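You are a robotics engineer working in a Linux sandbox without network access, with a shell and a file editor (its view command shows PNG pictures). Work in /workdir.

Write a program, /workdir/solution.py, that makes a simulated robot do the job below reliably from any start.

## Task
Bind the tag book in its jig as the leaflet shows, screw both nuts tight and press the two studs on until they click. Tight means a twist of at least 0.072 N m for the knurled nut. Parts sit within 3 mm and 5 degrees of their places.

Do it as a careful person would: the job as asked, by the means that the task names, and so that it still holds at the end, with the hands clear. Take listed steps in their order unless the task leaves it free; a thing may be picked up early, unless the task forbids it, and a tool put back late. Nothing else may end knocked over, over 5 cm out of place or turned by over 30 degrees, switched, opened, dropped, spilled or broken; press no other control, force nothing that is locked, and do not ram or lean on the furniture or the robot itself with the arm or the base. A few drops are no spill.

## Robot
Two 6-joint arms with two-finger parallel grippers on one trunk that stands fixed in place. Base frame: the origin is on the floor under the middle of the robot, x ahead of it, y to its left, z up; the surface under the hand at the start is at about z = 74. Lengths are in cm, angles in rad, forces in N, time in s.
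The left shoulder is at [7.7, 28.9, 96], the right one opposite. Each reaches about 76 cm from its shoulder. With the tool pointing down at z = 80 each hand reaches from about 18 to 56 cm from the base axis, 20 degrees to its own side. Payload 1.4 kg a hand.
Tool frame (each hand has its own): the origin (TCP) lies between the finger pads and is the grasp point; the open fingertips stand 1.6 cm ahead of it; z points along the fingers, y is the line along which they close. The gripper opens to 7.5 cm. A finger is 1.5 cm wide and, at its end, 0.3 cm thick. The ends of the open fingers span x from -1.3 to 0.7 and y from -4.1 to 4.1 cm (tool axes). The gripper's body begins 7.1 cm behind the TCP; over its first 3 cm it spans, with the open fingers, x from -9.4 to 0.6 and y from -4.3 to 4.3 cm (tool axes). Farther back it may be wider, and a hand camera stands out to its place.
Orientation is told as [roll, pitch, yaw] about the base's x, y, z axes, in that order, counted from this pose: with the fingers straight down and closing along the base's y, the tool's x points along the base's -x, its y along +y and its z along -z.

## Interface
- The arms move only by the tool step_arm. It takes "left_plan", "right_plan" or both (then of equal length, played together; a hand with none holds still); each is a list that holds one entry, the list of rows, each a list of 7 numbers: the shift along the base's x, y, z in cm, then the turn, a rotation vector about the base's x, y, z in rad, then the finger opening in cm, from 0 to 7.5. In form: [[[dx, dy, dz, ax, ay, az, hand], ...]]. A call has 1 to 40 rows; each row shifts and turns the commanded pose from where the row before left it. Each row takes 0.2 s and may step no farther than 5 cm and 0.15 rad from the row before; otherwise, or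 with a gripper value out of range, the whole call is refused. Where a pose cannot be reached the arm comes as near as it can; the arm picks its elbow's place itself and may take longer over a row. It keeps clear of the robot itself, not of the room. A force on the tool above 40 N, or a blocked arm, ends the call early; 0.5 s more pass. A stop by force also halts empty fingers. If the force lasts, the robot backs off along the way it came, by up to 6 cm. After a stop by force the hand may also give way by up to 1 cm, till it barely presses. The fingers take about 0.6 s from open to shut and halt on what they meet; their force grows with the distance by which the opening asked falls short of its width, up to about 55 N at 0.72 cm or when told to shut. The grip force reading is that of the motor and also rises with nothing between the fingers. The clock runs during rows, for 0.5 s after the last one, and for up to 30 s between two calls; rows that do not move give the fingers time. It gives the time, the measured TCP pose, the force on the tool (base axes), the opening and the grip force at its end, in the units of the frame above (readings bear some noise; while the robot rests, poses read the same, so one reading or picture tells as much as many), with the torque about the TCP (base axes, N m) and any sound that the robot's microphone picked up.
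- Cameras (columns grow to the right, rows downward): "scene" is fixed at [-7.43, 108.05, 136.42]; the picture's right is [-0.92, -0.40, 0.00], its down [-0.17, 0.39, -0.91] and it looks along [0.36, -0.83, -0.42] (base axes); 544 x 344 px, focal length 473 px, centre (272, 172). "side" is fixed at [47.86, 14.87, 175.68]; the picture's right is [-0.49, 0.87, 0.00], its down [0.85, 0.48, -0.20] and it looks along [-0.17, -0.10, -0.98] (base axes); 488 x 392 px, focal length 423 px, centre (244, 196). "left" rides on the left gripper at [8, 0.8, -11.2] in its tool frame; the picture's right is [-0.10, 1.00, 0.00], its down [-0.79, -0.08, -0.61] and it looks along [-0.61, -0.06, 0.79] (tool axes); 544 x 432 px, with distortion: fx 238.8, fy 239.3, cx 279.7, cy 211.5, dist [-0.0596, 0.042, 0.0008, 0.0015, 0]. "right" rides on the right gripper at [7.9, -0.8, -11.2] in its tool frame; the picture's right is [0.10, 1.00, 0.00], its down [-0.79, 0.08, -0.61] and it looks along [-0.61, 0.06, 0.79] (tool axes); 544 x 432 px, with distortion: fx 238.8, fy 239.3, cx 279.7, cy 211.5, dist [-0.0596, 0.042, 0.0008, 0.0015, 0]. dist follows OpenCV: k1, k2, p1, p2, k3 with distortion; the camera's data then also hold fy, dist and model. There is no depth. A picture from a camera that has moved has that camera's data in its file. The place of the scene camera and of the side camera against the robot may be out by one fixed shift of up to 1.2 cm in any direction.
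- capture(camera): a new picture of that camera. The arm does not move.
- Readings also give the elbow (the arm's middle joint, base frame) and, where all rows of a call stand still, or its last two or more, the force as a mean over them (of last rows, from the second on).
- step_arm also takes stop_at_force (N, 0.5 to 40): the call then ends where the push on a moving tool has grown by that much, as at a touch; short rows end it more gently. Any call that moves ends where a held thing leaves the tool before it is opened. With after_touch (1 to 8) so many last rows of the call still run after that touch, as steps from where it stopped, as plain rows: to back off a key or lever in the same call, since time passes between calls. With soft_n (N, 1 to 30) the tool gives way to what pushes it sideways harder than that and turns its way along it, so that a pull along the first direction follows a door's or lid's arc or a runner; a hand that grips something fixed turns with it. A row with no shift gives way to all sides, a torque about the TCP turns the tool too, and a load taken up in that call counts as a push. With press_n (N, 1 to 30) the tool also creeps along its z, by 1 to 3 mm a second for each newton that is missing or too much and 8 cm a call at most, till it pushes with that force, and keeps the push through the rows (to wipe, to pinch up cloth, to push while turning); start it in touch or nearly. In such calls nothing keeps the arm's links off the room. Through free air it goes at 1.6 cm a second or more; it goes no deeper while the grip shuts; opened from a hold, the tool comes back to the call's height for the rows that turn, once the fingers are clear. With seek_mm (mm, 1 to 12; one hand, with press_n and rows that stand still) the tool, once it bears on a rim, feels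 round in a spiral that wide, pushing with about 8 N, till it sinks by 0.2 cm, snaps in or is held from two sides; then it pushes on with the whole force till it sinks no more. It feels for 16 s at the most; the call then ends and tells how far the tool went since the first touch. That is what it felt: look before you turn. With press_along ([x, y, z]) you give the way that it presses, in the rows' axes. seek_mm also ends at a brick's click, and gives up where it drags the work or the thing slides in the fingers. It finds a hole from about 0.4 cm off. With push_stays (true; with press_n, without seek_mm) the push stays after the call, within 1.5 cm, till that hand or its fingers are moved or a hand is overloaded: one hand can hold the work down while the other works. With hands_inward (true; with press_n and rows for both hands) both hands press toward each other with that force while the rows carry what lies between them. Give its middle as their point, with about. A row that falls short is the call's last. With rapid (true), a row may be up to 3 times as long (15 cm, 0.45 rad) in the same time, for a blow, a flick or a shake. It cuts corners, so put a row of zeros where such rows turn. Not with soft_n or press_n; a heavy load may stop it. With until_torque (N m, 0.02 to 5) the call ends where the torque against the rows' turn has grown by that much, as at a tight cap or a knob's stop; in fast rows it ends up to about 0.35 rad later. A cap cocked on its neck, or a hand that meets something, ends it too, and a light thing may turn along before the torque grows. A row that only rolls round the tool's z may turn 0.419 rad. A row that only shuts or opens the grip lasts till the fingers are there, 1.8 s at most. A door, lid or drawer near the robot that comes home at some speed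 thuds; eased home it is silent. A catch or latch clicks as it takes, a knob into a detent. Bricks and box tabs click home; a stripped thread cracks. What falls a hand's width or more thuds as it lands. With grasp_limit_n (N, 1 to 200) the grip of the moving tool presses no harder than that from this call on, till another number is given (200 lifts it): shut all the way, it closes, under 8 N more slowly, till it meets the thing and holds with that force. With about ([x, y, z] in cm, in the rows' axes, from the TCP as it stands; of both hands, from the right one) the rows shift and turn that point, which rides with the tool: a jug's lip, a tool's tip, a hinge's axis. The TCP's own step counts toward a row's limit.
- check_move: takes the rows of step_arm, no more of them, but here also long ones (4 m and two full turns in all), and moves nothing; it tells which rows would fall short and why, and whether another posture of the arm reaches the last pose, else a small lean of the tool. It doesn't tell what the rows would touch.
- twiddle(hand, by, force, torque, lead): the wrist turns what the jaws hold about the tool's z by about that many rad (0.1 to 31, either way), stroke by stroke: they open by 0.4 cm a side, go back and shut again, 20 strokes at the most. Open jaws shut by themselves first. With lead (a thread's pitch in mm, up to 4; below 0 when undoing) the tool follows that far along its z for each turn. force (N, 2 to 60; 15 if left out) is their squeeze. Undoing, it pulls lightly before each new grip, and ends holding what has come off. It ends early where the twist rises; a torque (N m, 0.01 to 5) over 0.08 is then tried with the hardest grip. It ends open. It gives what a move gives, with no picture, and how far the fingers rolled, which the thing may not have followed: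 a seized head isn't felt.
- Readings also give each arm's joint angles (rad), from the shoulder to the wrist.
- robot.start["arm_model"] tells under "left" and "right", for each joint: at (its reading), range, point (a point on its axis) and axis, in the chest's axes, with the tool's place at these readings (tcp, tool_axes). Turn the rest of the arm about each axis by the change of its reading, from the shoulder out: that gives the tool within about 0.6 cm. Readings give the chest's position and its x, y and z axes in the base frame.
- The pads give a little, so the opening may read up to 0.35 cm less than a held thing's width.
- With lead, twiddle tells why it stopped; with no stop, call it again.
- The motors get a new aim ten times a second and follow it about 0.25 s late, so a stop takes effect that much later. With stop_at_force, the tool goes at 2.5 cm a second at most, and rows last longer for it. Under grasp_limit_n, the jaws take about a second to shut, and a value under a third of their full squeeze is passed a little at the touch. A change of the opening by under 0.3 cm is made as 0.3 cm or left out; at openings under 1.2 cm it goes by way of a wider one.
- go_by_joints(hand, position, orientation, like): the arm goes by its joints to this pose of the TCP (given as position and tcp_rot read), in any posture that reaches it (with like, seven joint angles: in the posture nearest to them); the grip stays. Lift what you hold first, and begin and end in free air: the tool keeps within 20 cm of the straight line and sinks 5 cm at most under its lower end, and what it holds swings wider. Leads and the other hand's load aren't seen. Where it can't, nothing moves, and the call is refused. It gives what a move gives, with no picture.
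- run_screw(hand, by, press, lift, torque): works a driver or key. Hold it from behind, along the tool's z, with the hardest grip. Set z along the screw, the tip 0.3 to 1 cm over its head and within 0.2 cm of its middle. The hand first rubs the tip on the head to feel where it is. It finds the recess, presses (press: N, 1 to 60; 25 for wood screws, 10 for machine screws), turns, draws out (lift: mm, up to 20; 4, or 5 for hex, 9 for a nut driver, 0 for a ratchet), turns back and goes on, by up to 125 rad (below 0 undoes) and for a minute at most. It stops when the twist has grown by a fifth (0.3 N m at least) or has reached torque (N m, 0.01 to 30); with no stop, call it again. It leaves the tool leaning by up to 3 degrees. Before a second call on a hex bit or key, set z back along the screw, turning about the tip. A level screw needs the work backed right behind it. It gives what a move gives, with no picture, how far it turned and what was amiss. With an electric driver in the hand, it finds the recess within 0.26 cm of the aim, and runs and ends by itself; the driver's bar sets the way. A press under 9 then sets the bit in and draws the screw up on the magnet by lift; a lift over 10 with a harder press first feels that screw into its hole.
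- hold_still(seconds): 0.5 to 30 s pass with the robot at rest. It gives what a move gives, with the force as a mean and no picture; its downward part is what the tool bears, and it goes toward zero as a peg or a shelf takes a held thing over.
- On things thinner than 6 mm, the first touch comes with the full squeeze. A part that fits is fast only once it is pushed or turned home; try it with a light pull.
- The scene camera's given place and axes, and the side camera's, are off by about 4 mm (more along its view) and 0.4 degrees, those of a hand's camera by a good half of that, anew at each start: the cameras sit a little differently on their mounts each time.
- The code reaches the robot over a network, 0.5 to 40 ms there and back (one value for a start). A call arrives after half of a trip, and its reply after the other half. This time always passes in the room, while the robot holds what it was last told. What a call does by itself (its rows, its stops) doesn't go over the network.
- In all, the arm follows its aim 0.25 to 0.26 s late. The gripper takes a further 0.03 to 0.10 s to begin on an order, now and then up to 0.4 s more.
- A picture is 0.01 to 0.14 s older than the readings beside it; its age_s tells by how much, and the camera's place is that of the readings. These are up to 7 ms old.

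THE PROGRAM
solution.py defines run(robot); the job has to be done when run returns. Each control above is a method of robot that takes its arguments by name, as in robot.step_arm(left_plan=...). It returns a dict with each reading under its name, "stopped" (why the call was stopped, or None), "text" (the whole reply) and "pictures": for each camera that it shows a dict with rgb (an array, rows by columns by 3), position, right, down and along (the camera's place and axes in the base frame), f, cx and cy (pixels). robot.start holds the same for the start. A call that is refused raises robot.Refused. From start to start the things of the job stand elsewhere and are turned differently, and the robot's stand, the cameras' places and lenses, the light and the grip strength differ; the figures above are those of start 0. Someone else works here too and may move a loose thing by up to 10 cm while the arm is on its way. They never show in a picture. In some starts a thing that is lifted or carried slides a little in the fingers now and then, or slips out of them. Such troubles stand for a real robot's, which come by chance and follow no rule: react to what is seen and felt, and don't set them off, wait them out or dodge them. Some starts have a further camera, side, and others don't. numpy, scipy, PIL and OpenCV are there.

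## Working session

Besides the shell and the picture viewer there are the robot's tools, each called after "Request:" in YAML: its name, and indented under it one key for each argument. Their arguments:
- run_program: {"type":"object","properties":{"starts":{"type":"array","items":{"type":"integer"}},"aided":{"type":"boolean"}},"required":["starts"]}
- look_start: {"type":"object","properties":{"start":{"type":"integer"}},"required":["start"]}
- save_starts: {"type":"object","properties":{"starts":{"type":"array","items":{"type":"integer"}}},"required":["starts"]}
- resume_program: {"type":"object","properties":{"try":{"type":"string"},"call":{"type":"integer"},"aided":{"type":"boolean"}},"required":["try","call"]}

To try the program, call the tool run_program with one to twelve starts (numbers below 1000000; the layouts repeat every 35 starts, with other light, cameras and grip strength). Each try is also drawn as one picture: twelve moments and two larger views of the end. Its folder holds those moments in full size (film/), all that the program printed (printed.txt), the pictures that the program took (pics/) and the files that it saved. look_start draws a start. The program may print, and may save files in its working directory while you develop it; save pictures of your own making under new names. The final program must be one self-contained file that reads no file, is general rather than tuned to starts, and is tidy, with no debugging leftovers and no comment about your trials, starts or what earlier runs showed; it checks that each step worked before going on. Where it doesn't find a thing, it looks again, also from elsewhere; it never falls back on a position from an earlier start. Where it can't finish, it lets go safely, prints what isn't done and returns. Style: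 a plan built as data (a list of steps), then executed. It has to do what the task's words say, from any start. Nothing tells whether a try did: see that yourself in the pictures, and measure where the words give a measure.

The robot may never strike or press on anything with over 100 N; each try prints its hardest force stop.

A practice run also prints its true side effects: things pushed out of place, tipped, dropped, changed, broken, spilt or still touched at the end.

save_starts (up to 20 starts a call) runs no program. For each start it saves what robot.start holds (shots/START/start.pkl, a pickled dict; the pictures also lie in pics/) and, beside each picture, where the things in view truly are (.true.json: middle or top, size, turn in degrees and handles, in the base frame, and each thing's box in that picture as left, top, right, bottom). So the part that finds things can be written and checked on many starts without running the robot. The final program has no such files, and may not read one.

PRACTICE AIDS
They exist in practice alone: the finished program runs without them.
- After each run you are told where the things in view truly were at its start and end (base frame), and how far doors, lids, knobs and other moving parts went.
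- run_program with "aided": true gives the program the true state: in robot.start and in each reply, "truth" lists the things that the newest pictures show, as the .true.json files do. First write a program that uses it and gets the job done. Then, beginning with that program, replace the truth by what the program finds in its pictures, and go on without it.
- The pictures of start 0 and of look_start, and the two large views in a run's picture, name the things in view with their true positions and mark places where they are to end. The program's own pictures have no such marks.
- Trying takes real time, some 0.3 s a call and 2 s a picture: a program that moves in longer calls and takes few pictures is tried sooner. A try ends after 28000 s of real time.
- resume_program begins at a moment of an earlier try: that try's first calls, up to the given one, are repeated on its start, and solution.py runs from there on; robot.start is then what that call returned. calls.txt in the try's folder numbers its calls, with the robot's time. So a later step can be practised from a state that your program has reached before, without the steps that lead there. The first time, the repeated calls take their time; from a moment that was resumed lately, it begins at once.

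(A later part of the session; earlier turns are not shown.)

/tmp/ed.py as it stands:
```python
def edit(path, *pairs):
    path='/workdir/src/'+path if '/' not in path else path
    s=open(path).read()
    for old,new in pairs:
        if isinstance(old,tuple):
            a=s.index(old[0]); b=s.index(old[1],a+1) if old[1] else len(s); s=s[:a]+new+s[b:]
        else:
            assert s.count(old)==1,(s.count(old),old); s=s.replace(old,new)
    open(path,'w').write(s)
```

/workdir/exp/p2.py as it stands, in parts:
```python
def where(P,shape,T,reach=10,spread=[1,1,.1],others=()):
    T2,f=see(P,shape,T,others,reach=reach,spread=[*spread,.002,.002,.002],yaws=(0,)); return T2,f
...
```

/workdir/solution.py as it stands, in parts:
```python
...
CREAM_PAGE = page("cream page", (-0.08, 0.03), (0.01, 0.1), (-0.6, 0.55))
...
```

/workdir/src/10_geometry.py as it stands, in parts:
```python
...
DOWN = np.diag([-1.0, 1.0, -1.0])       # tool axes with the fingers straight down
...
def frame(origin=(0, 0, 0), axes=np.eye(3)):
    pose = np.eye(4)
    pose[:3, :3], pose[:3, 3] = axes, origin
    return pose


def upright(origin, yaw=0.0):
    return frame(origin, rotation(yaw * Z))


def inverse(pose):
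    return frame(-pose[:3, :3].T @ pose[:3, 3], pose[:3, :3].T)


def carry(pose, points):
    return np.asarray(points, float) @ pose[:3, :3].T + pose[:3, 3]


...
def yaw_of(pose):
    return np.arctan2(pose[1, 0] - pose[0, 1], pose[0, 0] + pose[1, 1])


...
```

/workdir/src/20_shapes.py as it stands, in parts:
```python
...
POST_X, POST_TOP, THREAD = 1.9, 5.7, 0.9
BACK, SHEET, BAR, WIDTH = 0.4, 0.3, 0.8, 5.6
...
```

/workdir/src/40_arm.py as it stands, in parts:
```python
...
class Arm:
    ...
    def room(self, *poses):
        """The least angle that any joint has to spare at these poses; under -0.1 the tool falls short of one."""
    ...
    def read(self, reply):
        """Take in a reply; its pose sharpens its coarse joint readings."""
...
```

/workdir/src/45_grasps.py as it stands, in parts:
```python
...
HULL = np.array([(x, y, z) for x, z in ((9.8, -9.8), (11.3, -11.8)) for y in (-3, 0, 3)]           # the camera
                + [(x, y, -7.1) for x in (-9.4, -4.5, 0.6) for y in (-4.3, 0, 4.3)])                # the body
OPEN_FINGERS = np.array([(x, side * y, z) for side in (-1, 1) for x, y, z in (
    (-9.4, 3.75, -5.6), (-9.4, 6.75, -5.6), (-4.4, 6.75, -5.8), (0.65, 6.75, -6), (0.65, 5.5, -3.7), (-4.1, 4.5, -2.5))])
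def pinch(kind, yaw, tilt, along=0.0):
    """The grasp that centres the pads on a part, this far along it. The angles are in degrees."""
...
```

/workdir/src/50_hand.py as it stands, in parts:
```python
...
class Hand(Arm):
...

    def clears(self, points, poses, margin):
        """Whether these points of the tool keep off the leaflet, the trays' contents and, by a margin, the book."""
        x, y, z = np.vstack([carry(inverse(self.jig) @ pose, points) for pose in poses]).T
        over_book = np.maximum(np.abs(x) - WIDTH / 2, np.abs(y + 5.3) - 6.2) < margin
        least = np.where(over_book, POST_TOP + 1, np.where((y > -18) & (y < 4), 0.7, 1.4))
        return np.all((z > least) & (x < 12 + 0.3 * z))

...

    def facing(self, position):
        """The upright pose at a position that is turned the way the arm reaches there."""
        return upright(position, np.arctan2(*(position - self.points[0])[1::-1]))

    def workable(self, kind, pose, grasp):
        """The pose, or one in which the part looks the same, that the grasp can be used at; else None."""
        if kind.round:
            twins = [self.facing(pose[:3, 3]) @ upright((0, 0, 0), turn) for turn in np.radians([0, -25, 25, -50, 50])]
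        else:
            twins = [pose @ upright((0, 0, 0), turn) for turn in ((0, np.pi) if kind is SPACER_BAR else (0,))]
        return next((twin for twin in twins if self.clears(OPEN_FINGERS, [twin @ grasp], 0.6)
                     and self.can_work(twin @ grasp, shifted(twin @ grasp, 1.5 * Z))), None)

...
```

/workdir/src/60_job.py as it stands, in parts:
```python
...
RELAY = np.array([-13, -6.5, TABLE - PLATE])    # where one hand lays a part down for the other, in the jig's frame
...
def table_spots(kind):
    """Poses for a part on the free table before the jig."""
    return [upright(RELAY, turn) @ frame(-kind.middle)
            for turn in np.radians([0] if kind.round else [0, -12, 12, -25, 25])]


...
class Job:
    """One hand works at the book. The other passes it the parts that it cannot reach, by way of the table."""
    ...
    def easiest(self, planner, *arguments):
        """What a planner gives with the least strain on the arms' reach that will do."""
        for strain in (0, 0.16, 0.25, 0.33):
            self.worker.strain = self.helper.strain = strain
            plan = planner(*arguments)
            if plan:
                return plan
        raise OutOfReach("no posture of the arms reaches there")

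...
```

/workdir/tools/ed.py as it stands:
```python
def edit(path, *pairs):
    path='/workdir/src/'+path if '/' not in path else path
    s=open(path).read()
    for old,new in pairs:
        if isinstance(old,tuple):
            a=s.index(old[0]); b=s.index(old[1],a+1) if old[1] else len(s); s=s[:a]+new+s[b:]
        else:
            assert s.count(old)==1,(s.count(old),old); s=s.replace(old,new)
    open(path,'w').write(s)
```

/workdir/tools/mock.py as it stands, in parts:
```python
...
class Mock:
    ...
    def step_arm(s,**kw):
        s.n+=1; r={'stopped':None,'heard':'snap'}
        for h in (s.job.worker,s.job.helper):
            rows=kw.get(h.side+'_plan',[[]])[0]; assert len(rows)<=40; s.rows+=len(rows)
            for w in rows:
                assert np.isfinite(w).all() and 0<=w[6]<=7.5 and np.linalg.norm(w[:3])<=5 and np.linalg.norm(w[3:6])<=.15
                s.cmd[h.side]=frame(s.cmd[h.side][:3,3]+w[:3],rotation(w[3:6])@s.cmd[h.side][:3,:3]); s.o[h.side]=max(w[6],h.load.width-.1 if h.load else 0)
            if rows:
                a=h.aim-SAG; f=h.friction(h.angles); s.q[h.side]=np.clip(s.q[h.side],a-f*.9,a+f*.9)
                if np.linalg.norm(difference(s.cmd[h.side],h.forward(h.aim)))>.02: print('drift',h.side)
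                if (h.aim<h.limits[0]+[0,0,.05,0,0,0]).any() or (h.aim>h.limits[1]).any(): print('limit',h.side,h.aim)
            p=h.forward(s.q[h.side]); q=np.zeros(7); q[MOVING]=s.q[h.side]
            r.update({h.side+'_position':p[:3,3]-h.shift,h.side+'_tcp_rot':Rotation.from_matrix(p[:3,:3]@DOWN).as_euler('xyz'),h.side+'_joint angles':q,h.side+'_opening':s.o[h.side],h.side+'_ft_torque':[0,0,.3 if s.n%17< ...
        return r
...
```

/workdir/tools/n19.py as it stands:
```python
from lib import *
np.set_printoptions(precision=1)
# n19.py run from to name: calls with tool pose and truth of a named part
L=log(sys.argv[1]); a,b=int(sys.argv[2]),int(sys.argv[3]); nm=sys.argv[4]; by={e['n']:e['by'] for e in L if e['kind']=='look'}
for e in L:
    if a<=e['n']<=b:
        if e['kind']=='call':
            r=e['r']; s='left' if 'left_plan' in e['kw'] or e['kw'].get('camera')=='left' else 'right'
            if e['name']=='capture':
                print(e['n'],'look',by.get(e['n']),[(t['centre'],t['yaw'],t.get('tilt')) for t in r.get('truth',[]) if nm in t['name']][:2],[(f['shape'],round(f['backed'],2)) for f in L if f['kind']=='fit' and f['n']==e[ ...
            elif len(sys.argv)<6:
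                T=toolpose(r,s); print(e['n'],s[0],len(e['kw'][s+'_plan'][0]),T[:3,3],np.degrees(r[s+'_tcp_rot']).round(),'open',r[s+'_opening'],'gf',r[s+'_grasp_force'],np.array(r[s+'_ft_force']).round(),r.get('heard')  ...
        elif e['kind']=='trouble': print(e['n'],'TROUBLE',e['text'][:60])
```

```bash
cd /workdir/tools && cat > n25.py <<'EOF'
import sys; runs=sys.argv[1:]; sys.argv=['mock.py','1']+runs
import lib
from lib import *
_pf=Job.plan_fetch
def pf(s,kind,place,usable):
    r=_pf(s,kind,place,usable)
    if r:
        hand,pose,grasp,laid=r; T=pose@grasp; e=np.degrees(Rotation.from_matrix(T[:3,:3]@DOWN).as_euler('xyz'))
        print('%s:%s s%.2f t%.0f y%.0f r%.2f%s'%(kind.name[:4],hand.side[0],hand.strain,e[1],e[2],hand.room(T),'' if laid is None else ' >%.0f'%np.degrees(yaw_of(laid))),end=' | ')
    return r
Job.plan_fetch=pf
exec(open('mock.py').read().replace("if (h.aim<h.limits","if 0 and (h.aim<h.limits").replace("print('drift',h.side)","pass"))
EOF
(SRC=/workdir/old/src034 python3 n25.py 034:114 034:39 034:122 034:106 > /tmp/a.txt & python3 n25.py 034:114 034:39 034:122 034:106 >/tmp/b.txt; wait); cat /tmp/a.txt; echo; cat /tmp/b.txt
```

```text
spac:r s0.00 t-20 y93 r0.11 >-12 | spac:l s0.00 t30 y78 r0.09 | pink:l s0.00 t30 y92 r0.45 | spac:l s0.00 t30 y89 r0.24 | crea:r s0.00 t-20 y88 r0.44 >-12 | crea:l s0.00 t30 y78 r0.21 | spac:l s0.00 t30 y94 r0.63 | gold:l s0.00 t30 y92 r0.49 | spac:r s0.00 t-20 y87 r0.17 >-12 | spac:l s0.00 t30 y78 r0.09 | fron:r s0.00 t-20 y88 r0.38 >-12 | fron:l s0.00 t30 y78 r0.21 | nut:l s0.00 t-40 y-18 r0.68 | nut:r s0.00 t-20 y6 r0.13 >33 | nut:l s0.00 t-35 y-43 r0.94 | rose:l s0.00 t-25 y-11 r0.27 >-43 | rose:r s0.00 t-25 y33 r1.07 | jewe:r s0.00 t-20 y-1 r0.12 | 034:114 ['48l', '26l', '26l', '47l', '26l', '27l', '47l',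 '46l', '172l', '187l', '49r', '28r', '6r'] rows 4630 cpu 6
spac:r s0.16 t-20 y-94 r0.29 >-12 | spac:l s0.16 t25 y78 r0.13 | pink:l s0.16 t25 y90 r-0.08 | spac:l s0.16 t25 y-93 r0.24 | crea:r s0.16 t-20 y87 r0.71 >0 | crea:l s0.16 t25 y90 r0.01 | spac:l s0.16 t25 y93 r0.48 | gold:l s0.16 t25 y90 r0.60 | spac:r s0.16 t-20 y92 r0.21 >-12 | spac:l s0.16 t25 y78 r0.13 | fron:r s0.16 t-20 y87 r0.23 >0 | fron:l s0.16 t25 y90 r0.01 | nut:l s0.00 t-40 y-8 r0.71 | nut:r s0.00 t-25 y12 r0.07 >37 | nut:l s0.00 t-35 y-37 r1.07 | rose:l s0.00 t-30 y-1 r0.38 | jewe:r s0.00 t-30 y5 r0.42 | 034:39 ['47l', '26l', '29l', '47l', '27l', '27l', '48l', '47l', '184l', '187l', '29l', '31r', '6r'] rows 4682 cpu 11
spac:r s0.00 t-20 y98 r0.08 >-11 | spac:l s0.00 t30 y78 r0.06 | pink:l s0.00 t30 y94 r0.49 | spac:l s0.00 t30 y90 r0.25 | While trying to thread the cream page: no cream page is to be seen
   trouble {'text': 'no cream page is to be seen'}
spac:l s0.00 t30 y96 r0.63 | gold:l s0.00 t32 y95 r0.52 | spac:r s0.00 t-20 y92 r0.16 >-11 | spac:l s0.00 t30 y78 r0.06 | fron:r s0.00 t-20 y93 r0.36 >-11 | fron:l s0.00 t30 y78 r0.19 | nut:l s0.00 t-45 y-15 r0.88 | nut:r s0.00 t-20 y9 r0.14 >33 | nut:l s0.00 t-40 y-43 r1.06 | rose:l s0.00 t-20 y-8 r0.12 >-43 | rose:r s0.00 t-25 y33 r1.08 | jewe:r s0.00 t-20 y2 r0.10 | 034:122 ['47l', '26l', '26l', '79l', '26l', '26l', '47l', '46l', '193l', '187l', '48r', '28r', '6r'] rows 4823 cpu 8
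spac:l s0.00 t-25 y81 r0.54 | pink:l s0.00 t-26 y-96 r0.34 | spac:l s0.00 t-25 y-93 r0.20 | crea:r s0.00 t-19 y79 r0.79 >1 | crea:l s0.00 t-25 y-90 r0.95 | spac:r s0.00 t-20 y-95 r0.39 >1 | spac:l s0.00 t-25 y-90 r0.75 | gold:l s0.00 t-25 y-95 r0.34 | spac:r s0.00 t-20 y-102 r0.24 >1 | spac:l s0.00 t-25 y-90 r0.75 | fron:r s0.00 t-20 y79 r0.55 >1 | fron:l s0.00 t-25 y-90 r0.95 | nut:l s0.00 t-35 y-16 r0.90 | nut:r s0.00 t-20 y5 r0.19 >36 | nut:l s0.00 t-20 y-46 r0.74 | rose:l s0.00 t-20 y-9 r0.44 >-46 | rose:r s0.00 t-20 y36 r1.06 | jewe:r s0.00 t-20 y-1 r0.30 | 034:106 ['29l', '26l', '26l', '46l', '47l', '26l', '47l', '45l', '156l', '239l', '49r', '29r', '6r'] rows 4868 cpu 7

spac:r s0.16 t-20 y93 r0.11 >0 | spac:l s0.16 t-40 y-90 r0.85 | pink:l s0.00 t30 y92 r0.45 | spac:l s0.16 t20 y89 r0.33 | crea:r s0.16 t-20 y88 r0.44 >0 | crea:l s0.16 t20 y90 r-0.15 | limit left [0.501 0.861 1.652 0.422 1.218 2.066]
limit left [0.501 0.861 1.652 0.397 1.218 2.072]
limit left [0.496 0.878 1.641 0.404 1.229 2.063]
limit left [0.496 0.878 1.641 0.404 1.229 2.063]
spac:l s0.16 t20 y94 r0.55 | gold:l s0.00 t30 y92 r0.49 | spac:r s0.16 t-20 y87 r0.17 >0 | spac:l s0.16 t-40 y-90 r0.85 | fron:r s0.16 t-20 y88 r0.38 >0 | fron:l s0.16 t20 y90 r-0.15 | limit left [0.501 0.858 1.65  0.421 1.218 2.065]
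limit left [0.501 0.858 1.65  0.399 1.218 2.071]
limit left [0.496 0.875 1.641 0.404 1.229 2.063]
limit left [0.496 0.875 1.641 0.404 1.229 2.063]
nut:l s0.00 t-40 y-18 r0.68 | nut:r s0.00 t-20 y6 r0.13 >34 | nut:l s0.00 t-35 y-44 r0.99 | rose:l s0.00 t-25 y-11 r0.27 >-44 | rose:r s0.00 t-25 y34 r1.04 | jewe:r s0.00 t-20 y-1 r0.12 | 034:114 ['48l', '27l', '26l', '48l', '26l', '27l', '46l', '46l', '188l', '187l', '51r', '30r', '6r'] rows 4769 cpu 10
spac:r s0.16 t-20 y-94 r0.29 >-12 | spac:l s0.16 t25 y78 r0.12 | pink:l s0.16 t25 y90 r-0.08 | spac:l s0.16 t25 y-93 r0.24 | crea:r s0.25 t-20 y87 r0.71 >0 | crea:l s0.25 t20 y90 r-0.02 | spac:l s0.16 t25 y93 r0.48 | gold:l s0.16 t25 y90 r0.60 | spac:r s0.16 t-20 y92 r0.21 >-12 | spac:l s0.16 t25 y78 r0.12 | fron:r s0.25 t-20 y87 r0.23 >0 | fron:l s0.25 t20 y90 r-0.02 | nut:l s0.00 t-40 y-8 r0.71 | nut:r s0.00 t-25 y12 r0.07 >38 | nut:l s0.00 t-35 y-38 r1.04 | rose:l s0.00 t-30 y-1 r0.38 | jewe:r s0.00 t-30 y5 r0.42 | 034:39 ['47l', '26l', '29l', '48l', '27l', '27l', '48l', '48l', '199l', '187l', '30l', '32r', '6r'] rows 4792 cpu 12
spac:r s0.16 t-20 y98 r0.08 >1 | spac:l s0.16 t-40 y-90 r0.84 | pink:l s0.16 t20 y94 r0.43 | spac:l s0.16 t20 y91 r0.35 | While trying to thread the cream page: no cream page is to be seen
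   trouble {'text': 'no cream page is to be seen'}
spac:l s0.16 t20 y96 r0.55 | gold:l s0.16 t23 y95 r0.45 | spac:r s0.16 t-20 y92 r0.16 >1 | spac:l s0.16 t-40 y-90 r0.84 | fron:r s0.25 t-20 y93 r0.36 >1 | fron:l s0.25 t20 y90 r-0.18 | limit left [0.481 0.871 1.625 0.483 1.199 2.081]
limit left [0.481 0.871 1.625 0.461 1.197 2.091]
limit left [0.477 0.888 1.618 0.467 1.206 2.084]
limit left [0.477 0.888 1.618 0.467 1.206 2.084]
nut:l s0.00 t-40 y-15 r0.76 | nut:r s0.00 t-20 y9 r0.14 >34 | nut:l s0.00 t-40 y-43 r1.06 | rose:l s0.00 t-20 y-8 r0.12 >-43 | rose:r s0.00 t-25 y34 r1.03 | jewe:r s0.00 t-20 y2 r0.10 | 034:122 ['47l', '26l', '27l', '79l', '27l', '27l', '46l', '47l', '208l', '187l', '50r', '30r', '6r'] rows 4896 cpu 12
spac:l s0.00 t-25 y81 r0.54 | pink:l s0.00 t-26 y-96 r0.34 | spac:l s0.00 t-25 y-93 r0.20 | crea:r s0.00 t-19 y79 r0.79 >1 | crea:l s0.00 t-25 y-90 r1.00 | spac:r s0.00 t-20 y-95 r0.39 >1 | spac:l s0.00 t-25 y-90 r0.80 | gold:l s0.00 t-25 y-95 r0.34 | spac:r s0.00 t-20 y-102 r0.24 >1 | spac:l s0.00 t-25 y-90 r0.80 | fron:r s0.00 t-20 y79 r0.55 >1 | fron:l s0.00 t-25 y-90 r1.00 | nut:l s0.00 t-35 y-16 r0.90 | nut:r s0.00 t-20 y5 r0.19 >36 | nut:l s0.00 t-20 y-47 r0.78 | rose:l s0.00 t-20 y-9 r0.44 >-47 | rose:r s0.00 t-20 y36 r1.01 | jewe:r s0.00 t-20 y-1 r0.30 | 034:106 ['29l', '26l', '26l', '46l', '47l', '26l', '47l', '45l', '156l', '256l', '50r', '30r', '6r'] rows 4973 cpu 7
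```

```bash
cd /workdir/tools && python3 n19.py 034:114 222 236 'cream page' | cut -c1-200; python3 n19.py 034:114 405 432 'cream page' | cut -c1-200;  python3 n19.py 034:114 505 530 'cream page' | cut -c1-200
```

```text
222 r 8 [44.7 -5.  85.7] [ -0. -21.  80.] open 7.08 gf 0.1 [-1. -0. -3.]  
223 r 19 [ 30.1 -32.6  94.9] [-0. -2.  1.] open 7.08 gf 0.0 [ 6. -1.  1.]  
224 r 1 [ 30.1 -32.5  94.9] [ 0. -2.  1.] open 7.08 gf 0.0 [-2. -0. -1.]  
225 l 29 [46.1 -1.  86.3] [-6. 27. 74.] open 7.49 gf 0.0 [-10.   4.   1.]  
226 l 9 [46.6 -1.  79.5] [-6. 27. 74.] open 7.49 gf 0.0 [-1.  0.  2.]  
227 look approach [([45.2, -5.3, 74.5], -102.0, 0)] [('PAGE', np.float64(0.97))]
228 l 5 [46.  -1.1 77. ] [-6. 27. 73.] open 7.49 gf 0.0 [-0.  0.  3.]  
229 l 6 [45.8 -1.  76.8] [-6. 27. 73.] open 7.49 gf 0.1 [-3.  1.  3.]  
230 l 6 [46.1 -1.1 76.8] [-7. 27. 73.] open 7.49 gf 0.1 [-1.  1.  3.]  
231 l 8 [46.  -1.1 76.7] [-6. 27. 73.] open 7.49 gf 0.1 [-4.  3.  4.]  
232 look take_hold [([45.2, -5.3, 74.5], -102.0, 0)] [('PAGE', np.float64(0.98))]
233 l 3 [45.9 -1.  76.6] [-6. 27. 73.] open 5.5 gf 53.2 [-6.  4.  4.]  
234 l 8 [45.9 -0.9 85.1] [-7. 27. 73.] open 0.0 gf 39.7 [ 0. -0.  0.]  stopped in row 6 (left hand): 
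234 TROUBLE the left arm stopped: stopped in row 6 (left hand): the held
235 l 1 [45.9 -0.9 85.1] [-7. 27. 73.] open 0.0 gf 39.7 [-3.  1. -1.]  
236 l 2 [45.9 -0.9 85.1] [-7. 27. 73.] open 0.0 gf 39.1 [-5.  1. -2.]  
405 l 6 [47.6 -1.7 77.9] [-9. 35. 58.] open 7.37 gf 0.1 [-2.  8. 24.]  
406 l 6 [47.6 -1.8 77.9] [-8. 35. 58.] open 7.37 gf 0.0 [-10.  10.  24.]  
407 l 6 [47.6 -1.8 77.9] [-8. 35. 59.] open 7.34 gf 0.0 [-13.  12.  25.]  
408 l 20 [47.6 -1.7 78.6] [-8. 37. 59.] open 7.44 gf 0.0 [-9.  4. 11.]  
409 look take_hold [([45.6, -5.4, 74.5], -115.0, 0)] [('PAGE', np.float64(0.99))]
410 l 6 [47.7 -1.8 78.5] [-8. 32. 59.] open 7.44 gf 0.0 [10. -1.  2.]  
411 l 6 [47.5 -1.9 78.4] [-9. 33. 58.] open 7.44 gf 0.0 [-11.   7.   8.]  
412 l 6 [47.5 -1.9 78.2] [-9. 33. 58.] open 7.44 gf 0.1 [-3.  5. 12.]  
413 l 6 [47.5 -1.9 78.2] [-9. 34. 58.] open 7.42 gf 0.0 [-11.   8.  15.]  
414 l 6 [47.5 -1.9 78. ] [-8. 34. 58.] open 7.39 gf 0.1 [-10.   8.  17.]  
415 l 6 [47.6 -1.9 78. ] [-8. 34. 58.] open 7.39 gf 0.1 [-5.  7. 18.]  
416 l 6 [47.6 -1.9 78. ] [-8. 34. 58.] open 7.39 gf 0.0 [-11.   8.  19.]  
417 l 6 [47.6 -1.8 78. ] [-8. 34. 58.] open 7.39 gf 0.0 [-14.   9.  20.]  
418 l 6 [47.6 -1.9 78. ] [-8. 34. 58.] open 7.37 gf 0.1 [-2.  7. 19.]  
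419 l 20 [47.5 -1.8 78.5] [-8. 35. 58.] open 7.44 gf 0.0 [-7.  3. 10.]  
420 look take_hold [([45.6, -5.4, 74.5], -115.0, 0)] [('PAGE', np.float64(0.98))]
421 l 5 [47.6 -1.9 78.4] [-8. 34. 58.] open 7.44 gf 0.1 [8. 1. 8.]  
422 l 6 [47.5 -1.9 78.3] [-9. 34. 58.] open 7.44 gf 0.0 [-4.  6. 12.]  
423 l 6 [47.5 -1.9 78.1] [-9. 34. 58.] open 7.44 gf 0.0 [-9.  6. 15.]  
424 l 6 [47.5 -1.9 78. ] [-8. 34. 58.] open 7.42 gf 0.1 [-9.  8. 18.]  
425 l 6 [47.5 -1.9 77.9] [-8. 34. 59.] open 7.39 gf 0.1 [-7.  7. 21.]  
426 l 6 [47.6 -1.9 77.9] [-8. 34. 59.] open 7.39 gf 0.0 [-9.  8. 21.]  
427 l 6 [47.6 -1.9 77.9] [-8. 34. 58.] open 7.39 gf 0.0 [-7.  9. 23.]  
428 l 6 [47.6 -1.9 77.9] [-8. 34. 58.] open 7.39 gf 0.1 [-10.   8.  22.]  
429 l 6 [47.6 -2.  77.9] [-8. 34. 58.] open 7.37 gf 0.1 [-1.  6. 22.]  
430 l 19 [47.5 -1.9 78.5] [-8. 36. 59.] open 7.44 gf 0.1 [-5.  4.  8.]  
431 look take_hold [([45.6, -5.4, 74.5], -115.0, 0)] [('PAGE', np.float64(0.98))]
431 TROUBLE the cream page is not between the fingers
432 l 1 [47.6 -1.8 78.9] [-8. 36. 59.] open 7.46 gf 0.0 [ 1. -0.  1.]  
505 l 6 [47.7 -1.8 78. ] [-9. 36. 58.] open 7.39 gf 0.0 [-2.  8. 23.]  
506 l 20 [47.6 -1.7 78.6] [-9. 38. 58.] open 7.44 gf 0.1 [-10.   4.  11.]  
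507 look take_hold [([45.6, -5.4, 74.5], -115.0, 0)] [('PAGE', np.float64(0.99))]
508 l 6 [47.7 -1.9 78.5] [-9. 32. 58.] open 7.46 gf 0.1 [ 9. -2.  1.]  
509 l 6 [47.6 -2.  78.4] [-9. 33. 59.] open 7.46 gf 0.0 [0. 2. 8.]  
510 l 6 [47.5 -2.  78.2] [-9. 33. 58.] open 7.44 gf 0.0 [-10.   7.  12.]  
511 l 6 [47.5 -2.  78.1] [-9. 34. 58.] open 7.44 gf 0.0 [-11.   8.  15.]  
512 l 6 [47.6 -2.  78. ] [-9. 34. 58.] open 7.42 gf 0.1 [-2.  5. 16.]  
513 l 6 [47.5 -2.  78. ] [-9. 34. 58.] open 7.42 gf 0.0 [-9.  8. 18.]  
514 l 6 [47.6 -2.  78. ] [-9. 34. 58.] open 7.42 gf 0.1 [-1.  6. 18.]  
515 l 6 [47.6 -2.  78. ] [-8. 34. 58.] open 7.39 gf 0.2 [-4.  5. 19.]  
516 l 6 [47.6 -1.9 77.9] [-8. 33. 58.] open 7.39 gf 0.1 [-2.  6. 18.]  
517 l 20 [47.6 -1.9 78.4] [-8. 35. 58.] open 7.44 gf 0.1 [-5.  4.  9.]  
518 look take_hold [([45.6, -5.4, 74.5], -115.0, 0)] [('PAGE', np.float64(0.98))]
519 l 5 [47.6 -2.  78.4] [-9. 34. 58.] open 7.44 gf 0.0 [8. 2. 7.]  
520 l 6 [47.5 -1.9 78.2] [-9. 34. 58.] open 7.44 gf 0.1 [-7.  6. 11.]  
521 l 6 [47.6 -2.  78.1] [-9. 34. 58.] open 7.44 gf 0.0 [ 1.  2. 13.]  
522 l 6 [47.5 -1.9 78. ] [-8. 34. 58.] open 7.44 gf 0.1 [-6.  6. 17.]  
523 l 6 [47.5 -2.  77.9] [-8. 34. 58.] open 7.42 gf 0.0 [-10.   8.  19.]  
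524 l 6 [47.6 -2.  77.9] [-8. 34. 58.] open 7.42 gf 0.0 [-4.  6. 20.]  
525 l 6 [47.6 -2.  77.9] [-8. 34. 58.] open 7.39 gf 0.1 [-2.  5. 21.]  
526 l 6 [47.6 -2.  77.8] [-8. 33. 58.] open 7.39 gf 0.1 [-2.  5. 21.]  
527 l 6 [47.6 -2.  77.8] [-8. 33. 58.] open 7.39 gf 0.0 [-3.  6. 21.]  
528 l 19 [47.6 -2.  78.4] [-8. 35. 58.] open 7.44 gf 0.1 [-11.   5.  11.]  
529 look take_hold [([45.6, -5.4, 74.5], -115.0, 0)] [('PAGE', np.float64(0.97))]
529 TROUBLE the cream page is not between the fingers
530 l 1 [47.7 -1.9 78.8] [-8. 35. 58.] open 7.46 gf 0.0 [2. 0. 0.]  
```

```bash
cd /workdir/tools && cat n11.py; python3 n11.py 034 | cut -c1-260;  python3 n19.py 034:114 110 137 'pink page' | cut -c1-200; python3 n19.py 034:106 357 367 'teal' | cut -c1-200
```

```text
from lib import *
np.set_printoptions(precision=1)
# fingertip height over the sheet's underside (mm) at the last look before shutting, and at the first look after
for d in sorted(glob.glob('/workdir/runs/%s_start*'%sys.argv[1])):
    r=d.split('start')[-1]; L=log(sys.argv[1]+':'+r); out=[]; last=None
    for e in L:
        if e['kind']=='fit' and e['shape'] in('PAGE','COVER'):
            T=inverse(e['mount']@e['pose'])
            lows=[carry(T,PAD+[0,y,0])[:,2].min()*10 for y in (-2.8,2.8)]
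            if e['by'][-1]=='take_hold': last=(e['n'],lows,(e['camera']@e['pose'])[2,3])
            elif e['by'][-1]=='check_load' and last: out.append('%s%.1f,%.1f>%.1f'%('T' if last[2]<74.9 else '',*last[1],np.mean(lows))); last=None
        if e['kind']=='trouble' and last: out.append('%s%.1f,%.1f>LOST'%('T' if last[2]<74.9 else '',*last[1])+('' if 'left the' in e['text'] else '(no)')); last=None
    print(r,' '.join(out))
106 -3.6,-4.6>-4.2 0.5,0.4>0.2 T0.5,0.7>0.6 0.7,1.4>0.9 -0.9,-0.4>-1.4 T0.6,0.8>LOST T0.6,1.0>0.5
111 -1.9,-2.1>-1.9 -0.4,-0.5>-0.8 T0.7,0.3>0.2 -0.5,-0.3>-0.7 -2.6,-2.5>-2.7 T0.2,0.4>0.2
114 -4.1,-4.0>LOST 0.4,-0.4>LOST -1.8,-2.0>-1.6 -0.8,-1.3>-1.3 T2.0,1.5>LOST T0.5,0.5>0.4 T0.6,0.5>0.1 T25.9,25.4>LOST(no) T24.8,24.2>LOST(no) T10.9,11.1>LOST(no)
116 -1.1,-1.2>-1.0 -1.0,-1.0>-1.4 T1.1,1.4>1.1 -0.6,-0.8>-0.9 -0.9,-1.1>-1.5 T1.5,1.4>1.4
121 -0.6,-0.2>-0.6 -0.8,-0.8>-1.0 T0.5,1.0>0.4 -1.8,-1.5>-1.9 -3.1,-2.6>-3.4 T0.5,1.0>0.7
122 -0.9,-1.2>-1.1 -0.8,-1.3>-1.8 T1.4,1.0>1.4 -1.1,-0.9>-1.1 -0.5,-1.0>-0.8 T1.4,0.6>0.5
124 -1.8,-2.5>-2.4 0.1,0.4>0.6 T0.5,1.2>0.0 -3.3,-3.6>-3.8 -2.0,-1.4>-1.5 T0.4,0.5>0.5
129 -0.7,-0.4>-1.0 0.1,-0.1>-0.4 T0.4,0.3>0.2 -0.3,-0.0>-0.3 -0.7,-1.0>-1.1 T0.4,0.5>0.4
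137 -1.7,-1.3>-1.9 -1.9,-1.7>-2.0 T0.4,0.7>-0.1 -1.2,-0.8>-2.2 -1.1,-1.0>-1.6 T0.4,1.0>0.4
39 -1.3,-1.3>-1.6 -4.0,-3.6>-3.9 T2.4,1.6>1.5 -1.3,-0.9>-0.9 -0.1,-0.1>-0.2 T0.7,0.8>1.0
45 -1.3,-1.1>-1.3 -2.6,-2.5>-2.7 T0.5,0.8>0.1 -1.2,-1.2>-1.5 -0.1,-0.1>-1.0 T0.7,1.1>0.7
62 -3.3,-3.8>-3.8 -1.5,-1.1>-1.6 T0.6,0.7>0.7 -0.9,-1.4>-1.3 0.6,0.4>0.2 T0.9,1.2>0.5
110 l 10 [56.2 21.9 86.1] [-7. 26. 88.] open 7.49 gf 0.3 [13.  1. -2.]  
111 l 8 [56.3 21.6 80.6] [-7. 26. 88.] open 7.49 gf 0.0 [2. 1. 2.]  
112 look approach [([56.3, 15.9, 76.0], -87.0, 0)] [('PAGE', np.float64(0.96))]
113 l 5 [55.8 21.3 78. ] [-6. 26. 89.] open 7.49 gf 0.0 [1. 1. 2.]  
114 l 6 [55.9 21.3 77.9] [-6. 26. 89.] open 7.49 gf 0.2 [0. 1. 3.]  
115 l 6 [55.9 21.3 77.6] [-7. 26. 89.] open 7.49 gf 0.0 [2. 2. 2.]  
116 l 5 [55.7 21.4 77.1] [-6. 26. 89.] open 7.49 gf 0.2 [-7. -1.  2.]  
117 look take_hold [([56.3, 15.9, 76.0], -87.0, 0)] [('PAGE', np.float64(0.96))]
118 l 3 [55.7 21.4 77.1] [-6. 26. 89.] open 5.54 gf 52.8 [-6. -1.  2.]  
119 l 8 [55.5 21.4 85.5] [-6. 26. 89.] open 0.0 gf 29.0 [ 1. -0.  0.]  stopped in row 6 (left hand): 
119 TROUBLE the left arm stopped: stopped in row 6 (left hand): the held
120 l 1 [55.5 21.3 85.5] [-6. 26. 89.] open 0.0 gf 29.1 [ 2.  0. -0.]  
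121 l 2 [55.5 21.3 85.5] [-6. 26. 89.] open 0.0 gf 29.0 [ 0. -0.  0.]  
122 r 1 [ 30.1 -32.5  94.9] [ 0. -3.  1.] open 7.1 gf 0.0 [-1.  1.  0.]  
123 r 2 [ 30.1 -32.5  94.9] [ 0. -3.  1.] open 7.1 gf 0.1 [-2.  0. -2.]  
124 l 10 [56.7  0.3 86.7] [-6. 27. 85.] open 7.46 gf 0.0 [-13.   4.   0.]  
125 look inspect [([56.4, 16.2, 76.0], -88.0, 0)] [('JIG', np.float64(1.0)), ('PAGE', np.float64(0.64)), ('PAGE', np.float64(0.46)), ('PAGE', np.float64(0.46))]
126 l 23 [45.  21.4 96.6] [ -2. -14.  -1.] open 7.46 gf 0.0 [ 5. -2.  1.]  
127 look survey [([56.4, 16.2, 76.0], -88.0, 0)] [('PAGE', np.float64(0.99)), ('PAGE', np.float64(0.56)), ('PAGE', np.float64(0.36)), ('PAGE', np.float64(0.43))]
128 l 22 [56.5 22.1 86.3] [-8. 30. 86.] open 7.46 gf 0.1 [-12.  -2.   2.]  
129 l 8 [56.4 22.  80.7] [-7. 30. 87.] open 7.46 gf 0.1 [-4. -2.  3.]  
130 look approach [([56.4, 16.2, 76.0], -88.0, 0)] [('PAGE', np.float64(0.95))]
131 l 5 [56.2 21.6 78.1] [-7. 30. 86.] open 7.46 gf 0.0 [0. 1. 3.]  
132 l 6 [56.3 21.7 77.8] [-8. 30. 86.] open 7.46 gf 0.1 [-3. -0.  3.]  
133 l 7 [56.2 21.7 77.5] [-8. 30. 86.] open 7.46 gf 0.0 [-5. -1.  2.]  
134 look take_hold [([56.4, 16.2, 76.0], -88.0, 0)] [('PAGE', np.float64(0.9))]
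135 l 3 [56.2 21.7 77.5] [-8. 30. 86.] open 5.52 gf 53.2 [-8. -1.  4.]  
136 l 8 [56.  21.7 86.2] [-8. 30. 86.] open 0.0 gf 40.3 [1. 0. 0.]  stopped in row 8 (left hand): 
136 TROUBLE the left arm stopped: stopped in row 8 (left hand): the held
137 l 1 [55.9 21.7 86.2] [-8. 30. 86.] open 0.0 gf 40.7 [-8. -1. -2.]  
357 l 6 [39.2  8.7 76.1] [  1. -28. -91.] open 7.5 gf 0.0 [ 0. -2.  2.]  
358 l 8 [39.   8.7 75.9] [  1. -27. -90.] open 7.5 gf 0.0 [-3.  2.  6.]  
359 look take_hold [([38.8, 3.5, 74.4], -90.0, 0)] [('COVER', np.float64(0.98))]
360 l 3 [38.8  8.6 76.2] [  0. -27. -90.] open 7.5 gf 0.1 [-0.  0. -4.]  
361 l 6 [38.7  8.7 76.3] [  0. -27. -90.] open 7.5 gf 0.1 [ 2.  1. -4.]  
362 l 6 [39.   8.6 76.4] [  1. -27. -90.] open 7.5 gf 0.1 [ 1. -0. -3.]  
363 l 11 [38.8  8.7 75.8] [  0. -27. -90.] open 7.5 gf 0.1 [-4.  1.  4.]  
364 look take_hold [([38.8, 3.5, 74.4], -90.0, 0)] [('COVER', np.float64(0.98))]
365 l 3 [38.7  8.7 75.8] [  0. -27. -90.] open 5.49 gf 53.8 [-3.  2.  5.]  
366 l 8 [38.8  8.8 84. ] [  1. -27. -90.] open 0.0 gf 37.9 [-0. -0. -1.]  stopped in row 6 (left hand): 
366 TROUBLE the left arm stopped: stopped in row 6 (left hand): the held
367 l 1 [38.9  8.8 84. ] [  1. -27. -90.] open 0.0 gf 38.0 [ 1.  0. -0.]  
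```

```bash
cd /workdir/tools && python3 - <<'EOF'
from ed import edit
edit('50_hand.py',('0.7, 1.4))','0.7, 1.05))'))
edit('60_job.py',('for strain in (0, 0.16, 0.25, 0.33):','for strain in (0, 0.06, 0.11, 0.16, 0.2, 0.25, 0.33):'))
EOF
sed -i 's/hand.room(T),/hand.room(T),/; s/print(.%s:%s s%.2f t%.0f y%.0f r%.2f%s.%(/print("%s:%s s%.2f t%.0f y%.0f r%.2f%s"%(/' n25.py
(python3 n25.py 034:114 034:39 034:124 > /tmp/a.txt & python3 n25.py 034:122 034:62 034:111 >/tmp/b.txt; wait); cat /tmp/a.txt; echo; cat /tmp/b.txt
```

```text
spac:r s0.06 t-20 y93 r0.11 >-12 | spac:l s0.06 t25 y78 r0.07 | pink:l s0.00 t30 y92 r0.45 | spac:l s0.06 t25 y89 r0.29 | crea:r s0.11 t-20 y88 r0.44 >0 | crea:l s0.11 t-40 y-90 r0.83 | spac:l s0.00 t30 y94 r0.63 | gold:l s0.00 t30 y92 r0.49 | spac:r s0.06 t-20 y87 r0.17 >-12 | spac:l s0.06 t25 y78 r0.07 | fron:r s0.11 t-20 y88 r0.38 >0 | fron:l s0.11 t-40 y-90 r0.83 | nut:l s0.00 t-40 y-18 r0.68 | nut:r s0.00 t-20 y6 r0.13 >34 | nut:l s0.00 t-35 y-44 r0.99 | rose:l s0.00 t-25 y-11 r0.27 >-44 | rose:r s0.00 t-25 y34 r1.04 | jewe:r s0.00 t-20 y-1 r0.12 | 034:114 ['47l', '26l', '26l', '47l', '27l', '27l', '46l', '46l', '173l', '187l', '51r', '30r', '6r'] rows 4669 cpu 11
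spac:r s0.16 t-20 y-94 r0.29 >-12 | spac:l s0.16 t25 y78 r0.12 | pink:l s0.16 t25 y90 r-0.08 | spac:l s0.16 t25 y-93 r0.24 | crea:r s0.20 t-20 y87 r0.71 >0 | crea:l s0.20 t20 y90 r-0.02 | spac:l s0.16 t25 y93 r0.48 | gold:l s0.16 t25 y90 r0.60 | spac:r s0.16 t-20 y92 r0.21 >-12 | spac:l s0.16 t25 y78 r0.12 | fron:r s0.20 t-20 y87 r0.23 >0 | fron:l s0.20 t20 y90 r-0.02 | nut:l s0.00 t-40 y-8 r0.71 | nut:r s0.00 t-25 y12 r0.07 >38 | nut:l s0.00 t-35 y-38 r1.04 | rose:l s0.00 t-30 y-1 r0.38 | jewe:r s0.00 t-30 y5 r0.42 | 034:39 ['47l', '26l', '29l', '48l', '27l', '27l', '48l', '48l', '199l', '187l', '30l', '32r', '6r'] rows 4792 cpu 21
spac:r s0.00 t-20 y93 r0.46 >1 | spac:l s0.00 t-20 y-90 r0.94 | pink:l s0.00 t-20 y-80 r0.37 | spac:l s0.00 t-20 y-84 r0.16 | crea:r s0.00 t-20 y88 r0.86 >1 | crea:l s0.00 t-20 y-90 r0.81 | spac:l s0.00 t-20 y-77 r0.24 | gold:l s0.00 t-23 y-80 r0.33 | spac:r s0.00 t-20 y87 r0.61 >1 | spac:l s0.00 t-20 y-90 r0.94 | fron:r s0.00 t-20 y89 r0.35 >1 | fron:l s0.00 t-20 y-90 r0.81 | nut:l s0.00 t-15 y2 r0.15 | nut:r s0.00 t-25 y23 r0.07 >51 | nut:l s0.00 t-15 y-31 r0.96 | rose:l s0.00 t-15 y9 r0.14 | jewe:r s0.00 t-25 y17 r0.32 >51 | jewe:l s0.00 t-15 y-31 r0.96 | 034:124 ['47l', '26l', '27l', '47l', '26l', '26l', '46l', '46l', '124l', '135l', '29l', '52l', '6l'] rows 4273 cpu 7

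spac:r s0.11 t-20 y98 r0.08 >-11 | spac:l s0.11 t25 y78 r0.04 | pink:l s0.00 t30 y94 r0.49 | spac:l s0.00 t30 y90 r0.25 | While trying to thread the cream page: no cream page is to be seen
   trouble {'text': 'no cream page is to be seen'}
spac:l s0.11 t25 y96 r0.59 | gold:l s0.11 t28 y95 r0.49 | spac:r s0.11 t-20 y92 r0.16 >-11 | spac:l s0.11 t25 y78 r0.04 | fron:r s0.16 t-20 y93 r0.36 >1 | fron:l s0.16 t-40 y-90 r0.82 | nut:l s0.00 t-40 y-15 r0.76 | nut:r s0.00 t-20 y9 r0.14 >34 | nut:l s0.00 t-40 y-43 r1.06 | rose:l s0.00 t-20 y-8 r0.12 >-43 | rose:r s0.00 t-25 y34 r1.03 | jewe:r s0.00 t-20 y2 r0.10 | 034:122 ['46l', '26l', '26l', '79l', '26l', '26l', '46l', '45l', '231l', '187l', '50r', '30r', '6r'] rows 4945 cpu 14
spac:r s0.00 t-20 y92 r0.03 >-0 | spac:l s0.00 t-35 y-90 r0.79 | pink:l s0.00 t-35 y-79 r0.77 | spac:l s0.00 t-35 y-76 r0.71 | crea:r s0.00 t-20 y87 r0.36 >-0 | crea:l s0.00 t-35 y-90 r0.94 | spac:l s0.00 t-35 y-82 r0.53 | gold:l s0.00 t-37 y-79 r0.76 | spac:r s0.00 t-20 y-94 r0.66 >-0 | spac:l s0.00 t-35 y-90 r0.79 | fron:r s0.00 t-20 y87 r0.36 >-0 | fron:l s0.00 t-35 y-90 r0.94 | nut:l s0.00 t-40 y-18 r0.86 | nut:r s0.00 t-20 y0 r0.30 >30 | nut:l s0.00 t-35 y-51 r0.96 | rose:l s0.00 t-20 y-12 r0.39 >-51 | rose:r s0.00 t-15 y30 r1.01 | jewe:r s0.00 t-20 y-7 r0.25 | 034:62 ['48l', '28l', '28l', '46l', '27l', '26l', '47l', '45l', '187l', '188l', '49r', '31r', '6r'] rows 4733 cpu 7
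spac:r s0.00 t-20 y94 r0.40 >1 | spac:l s0.00 t-20 y-90 r0.96 | pink:l s0.00 t-20 y-84 r0.40 | spac:l s0.00 t-20 y-88 r0.18 | crea:r s0.00 t-19 y88 r0.81 >1 | crea:l s0.00 t-20 y-90 r0.93 | spac:l s0.00 t-20 y-81 r0.26 | gold:l s0.00 t-20 y-84 r0.39 | spac:r s0.00 t-20 y-96 r0.14 >1 | spac:l s0.00 t-20 y-90 r0.96 | fron:r s0.00 t-20 y88 r0.47 >1 | fron:l s0.00 t-20 y-90 r0.93 | nut:l s0.00 t-15 y-4 r0.23 | nut:r s0.00 t-25 y15 r0.34 >46 | nut:l s0.00 t-15 y-37 r1.01 | rose:l s0.00 t-15 y3 r0.23 | jewe:r s0.00 t-20 y8 r0.22 >46 | jewe:l s0.00 t-20 y-37 r1.00 | 034:111 ['46l', '26l', '26l', '46l', '26l', '26l', '47l', '45l', '160l', '136l', '31l', '53l', '6l'] rows 4418 cpu 7
```

```bash
cd /workdir/tools && python3 - <<'EOF'
from ed import edit
edit('50_hand.py',
(('    def clears(','    def facing('),'''    def clears(self, points, poses, margin, floor):
        """Whether these points of the tool keep off the leaflet and the trays' contents, off the book by a margin,
        and above a floor between the trays."""
        x, y, z = np.vstack([carry(inverse(self.jig) @ pose, points) for pose in poses]).T
        over_book = np.maximum(np.abs(x) - WIDTH / 2, np.abs(y + 5.3) - 6.2) < margin
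        least = np.where(over_book, POST_TOP + 1, np.where(np.abs(y + 5.3) < 12.5, floor, 1.05))
        return np.all((z > least) & (x < 12 + 0.3 * z))

    def can_work(self, *poses):
        """Whether the tool reaches these poses from above, with its camera and body clear."""
        return self.clears(HULL, poses, 1.7, 0.7) and self.room(*poses) > -self.strain

'''),
('[twin @ grasp], 0.6)','[twin @ grasp], 0.6, 0.05)'))
edit('60_job.py',
('''    return [upright(RELAY, turn) @ frame(-kind.middle)
            for turn in np.radians([0] if kind.round else [0, -12, 12, -25, 25])]''','''    return [upright(RELAY + aside * Y, turn) @ frame(-kind.middle) for aside in (0, -4)
            for turn in np.radians([0] if kind.round else [0, -12, 12, -25, 25])]'''))
EOF
(python3 n25.py 034:114 034:39 > /tmp/a.txt & python3 n25.py 034:122 034:106 >/tmp/b.txt; wait); cat /tmp/a.txt; echo; cat /tmp/b.txt; python3 - <<'EOF'
from lib import *
for t in (20,25,30,35):
    g=pinch(CREAM_PAGE,90,t); p=carry(upright(RELAY+[0,-4,0],np.radians(-12))@frame(-CREAM_PAGE.middle)@g,OPEN_FINGERS); print(t,p[[0,1,6,7]].round(2).tolist())
EOF
```

```text
spac:r s0.00 t-20 y93 r0.11 >-12 | spac:l s0.00 t30 y78 r0.08 | pink:l s0.00 t30 y92 r0.45 | spac:l s0.00 t-20 y89 r0.37 >168 | spac:l s0.00 t30 y78 r0.08 | crea:r s0.00 t-20 y88 r0.44 >-12 | crea:l s0.00 t30 y78 r0.11 | spac:l s0.00 t30 y94 r0.63 | gold:l s0.00 t30 y92 r0.49 | spac:r s0.00 t-20 y87 r0.17 >-12 | spac:l s0.00 t30 y78 r0.08 | fron:r s0.00 t-20 y88 r0.38 >-12 | fron:l s0.00 t30 y78 r0.11 | nut:l s0.00 t-40 y-18 r0.68 | nut:r s0.00 t-20 y6 r0.13 >34 | nut:l s0.00 t-35 y-44 r0.99 | rose:l s0.00 t-25 y-11 r0.27 >-44 | rose:r s0.00 t-25 y34 r1.04 | jewe:r s0.00 t-20 y-1 r0.12 | 034:114 ['47l', '26l', '43l', '47l', '26l', '27l', '46l', '46l',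 '174l', '187l', '50r', '30r', '6r'] rows 4794 cpu 7
spac:r s0.16 t-20 y-94 r0.29 >-12 | spac:l s0.16 t25 y78 r0.12 | pink:l s0.16 t25 y90 r-0.08 | spac:l s0.16 t25 y-93 r0.24 | crea:r s0.16 t-20 y87 r0.71 >0 | crea:l s0.16 t25 y90 r-0.00 | spac:l s0.16 t25 y93 r0.48 | gold:l s0.16 t25 y90 r0.60 | spac:r s0.16 t-20 y92 r0.21 >-12 | spac:l s0.16 t25 y78 r0.12 | fron:r s0.16 t-20 y87 r0.23 >0 | fron:l s0.16 t25 y90 r-0.00 | nut:l s0.00 t-40 y-8 r0.71 | nut:r s0.00 t-25 y12 r0.07 >38 | nut:l s0.00 t-35 y-38 r1.04 | rose:l s0.00 t-30 y-1 r0.38 | jewe:r s0.00 t-30 y5 r0.42 | 034:39 ['47l', '26l', '29l', '47l', '27l', '27l', '48l', '47l', '184l', '187l', '30l', '32r', '6r'] rows 4714 cpu 18

spac:r s0.00 t-20 y98 r0.08 >-11 | spac:l s0.00 t30 y78 r0.05 | pink:l s0.00 t30 y94 r0.49 | spac:l s0.00 t30 y90 r0.25 | While trying to thread the cream page: no cream page is to be seen
   trouble {'text': 'no cream page is to be seen'}
spac:l s0.00 t-20 y97 r0.22 >168 | spac:l s0.00 t30 y78 r0.05 | gold:l s0.00 t-23 y-85 r0.74 >-12 | gold:l s0.00 t30 y78 r0.09 | spac:r s0.00 t-20 y92 r0.16 >-11 | spac:l s0.00 t30 y78 r0.05 | fron:r s0.00 t-20 y93 r0.36 >-11 | fron:l s0.00 t30 y78 r0.09 | nut:l s0.00 t-40 y-15 r0.76 | nut:r s0.00 t-20 y9 r0.14 >34 | nut:l s0.00 t-40 y-43 r1.06 | rose:l s0.00 t-20 y-8 r0.12 >-43 | rose:r s0.00 t-25 y34 r1.03 | jewe:r s0.00 t-20 y2 r0.10 | 034:122 ['46l', '26l', '26l', '79l', '44l', '43l', '46l', '46l', '245l', '187l', '50r', '30r', '6r'] rows 5322 cpu 9
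spac:l s0.00 t-25 y81 r0.54 | pink:l s0.00 t-26 y-96 r0.34 | spac:l s0.00 t-25 y-93 r0.20 | crea:r s0.00 t-19 y79 r0.79 >1 | crea:l s0.00 t-25 y-90 r1.00 | spac:r s0.00 t-20 y-95 r0.39 >1 | spac:l s0.00 t-25 y-90 r0.80 | gold:l s0.00 t-25 y-95 r0.34 | spac:r s0.00 t-20 y-102 r0.24 >1 | spac:l s0.00 t-25 y-90 r0.80 | fron:r s0.00 t-20 y79 r0.55 >1 | fron:l s0.00 t-25 y-90 r1.00 | nut:l s0.00 t-35 y-16 r0.90 | nut:r s0.00 t-20 y5 r0.19 >36 | nut:l s0.00 t-20 y-47 r0.78 | rose:l s0.00 t-20 y-9 r0.44 >-47 | rose:r s0.00 t-20 y36 r1.01 | jewe:r s0.00 t-20 y-1 r0.30 | 034:106 ['29l', '26l', '26l', '46l', '47l', '26l', '47l', '45l', '156l', '256l', '50r', '30r', '6r'] rows 4973 cpu 7
20 [[-5.95, 4.65, 2.07], [-3.01, 4.02, 2.07], [-13.28, 6.21, 2.07], [-16.22, 6.83, 2.07]]
25 [[-5.91, 4.81, 1.12], [-2.98, 4.19, 1.12], [-13.25, 6.37, 1.12], [-16.18, 6.99, 1.12]]
30 [[-5.91, 4.82, 0.14], [-2.97, 4.2, 0.14], [-13.24, 6.38, 0.14], [-16.18, 7.01, 0.14]]
35 [[-5.94, 4.7, -0.85], [-3.0, 4.07, -0.85], [-13.27, 6.26, -0.85], [-16.21, 6.88, -0.85]]
```

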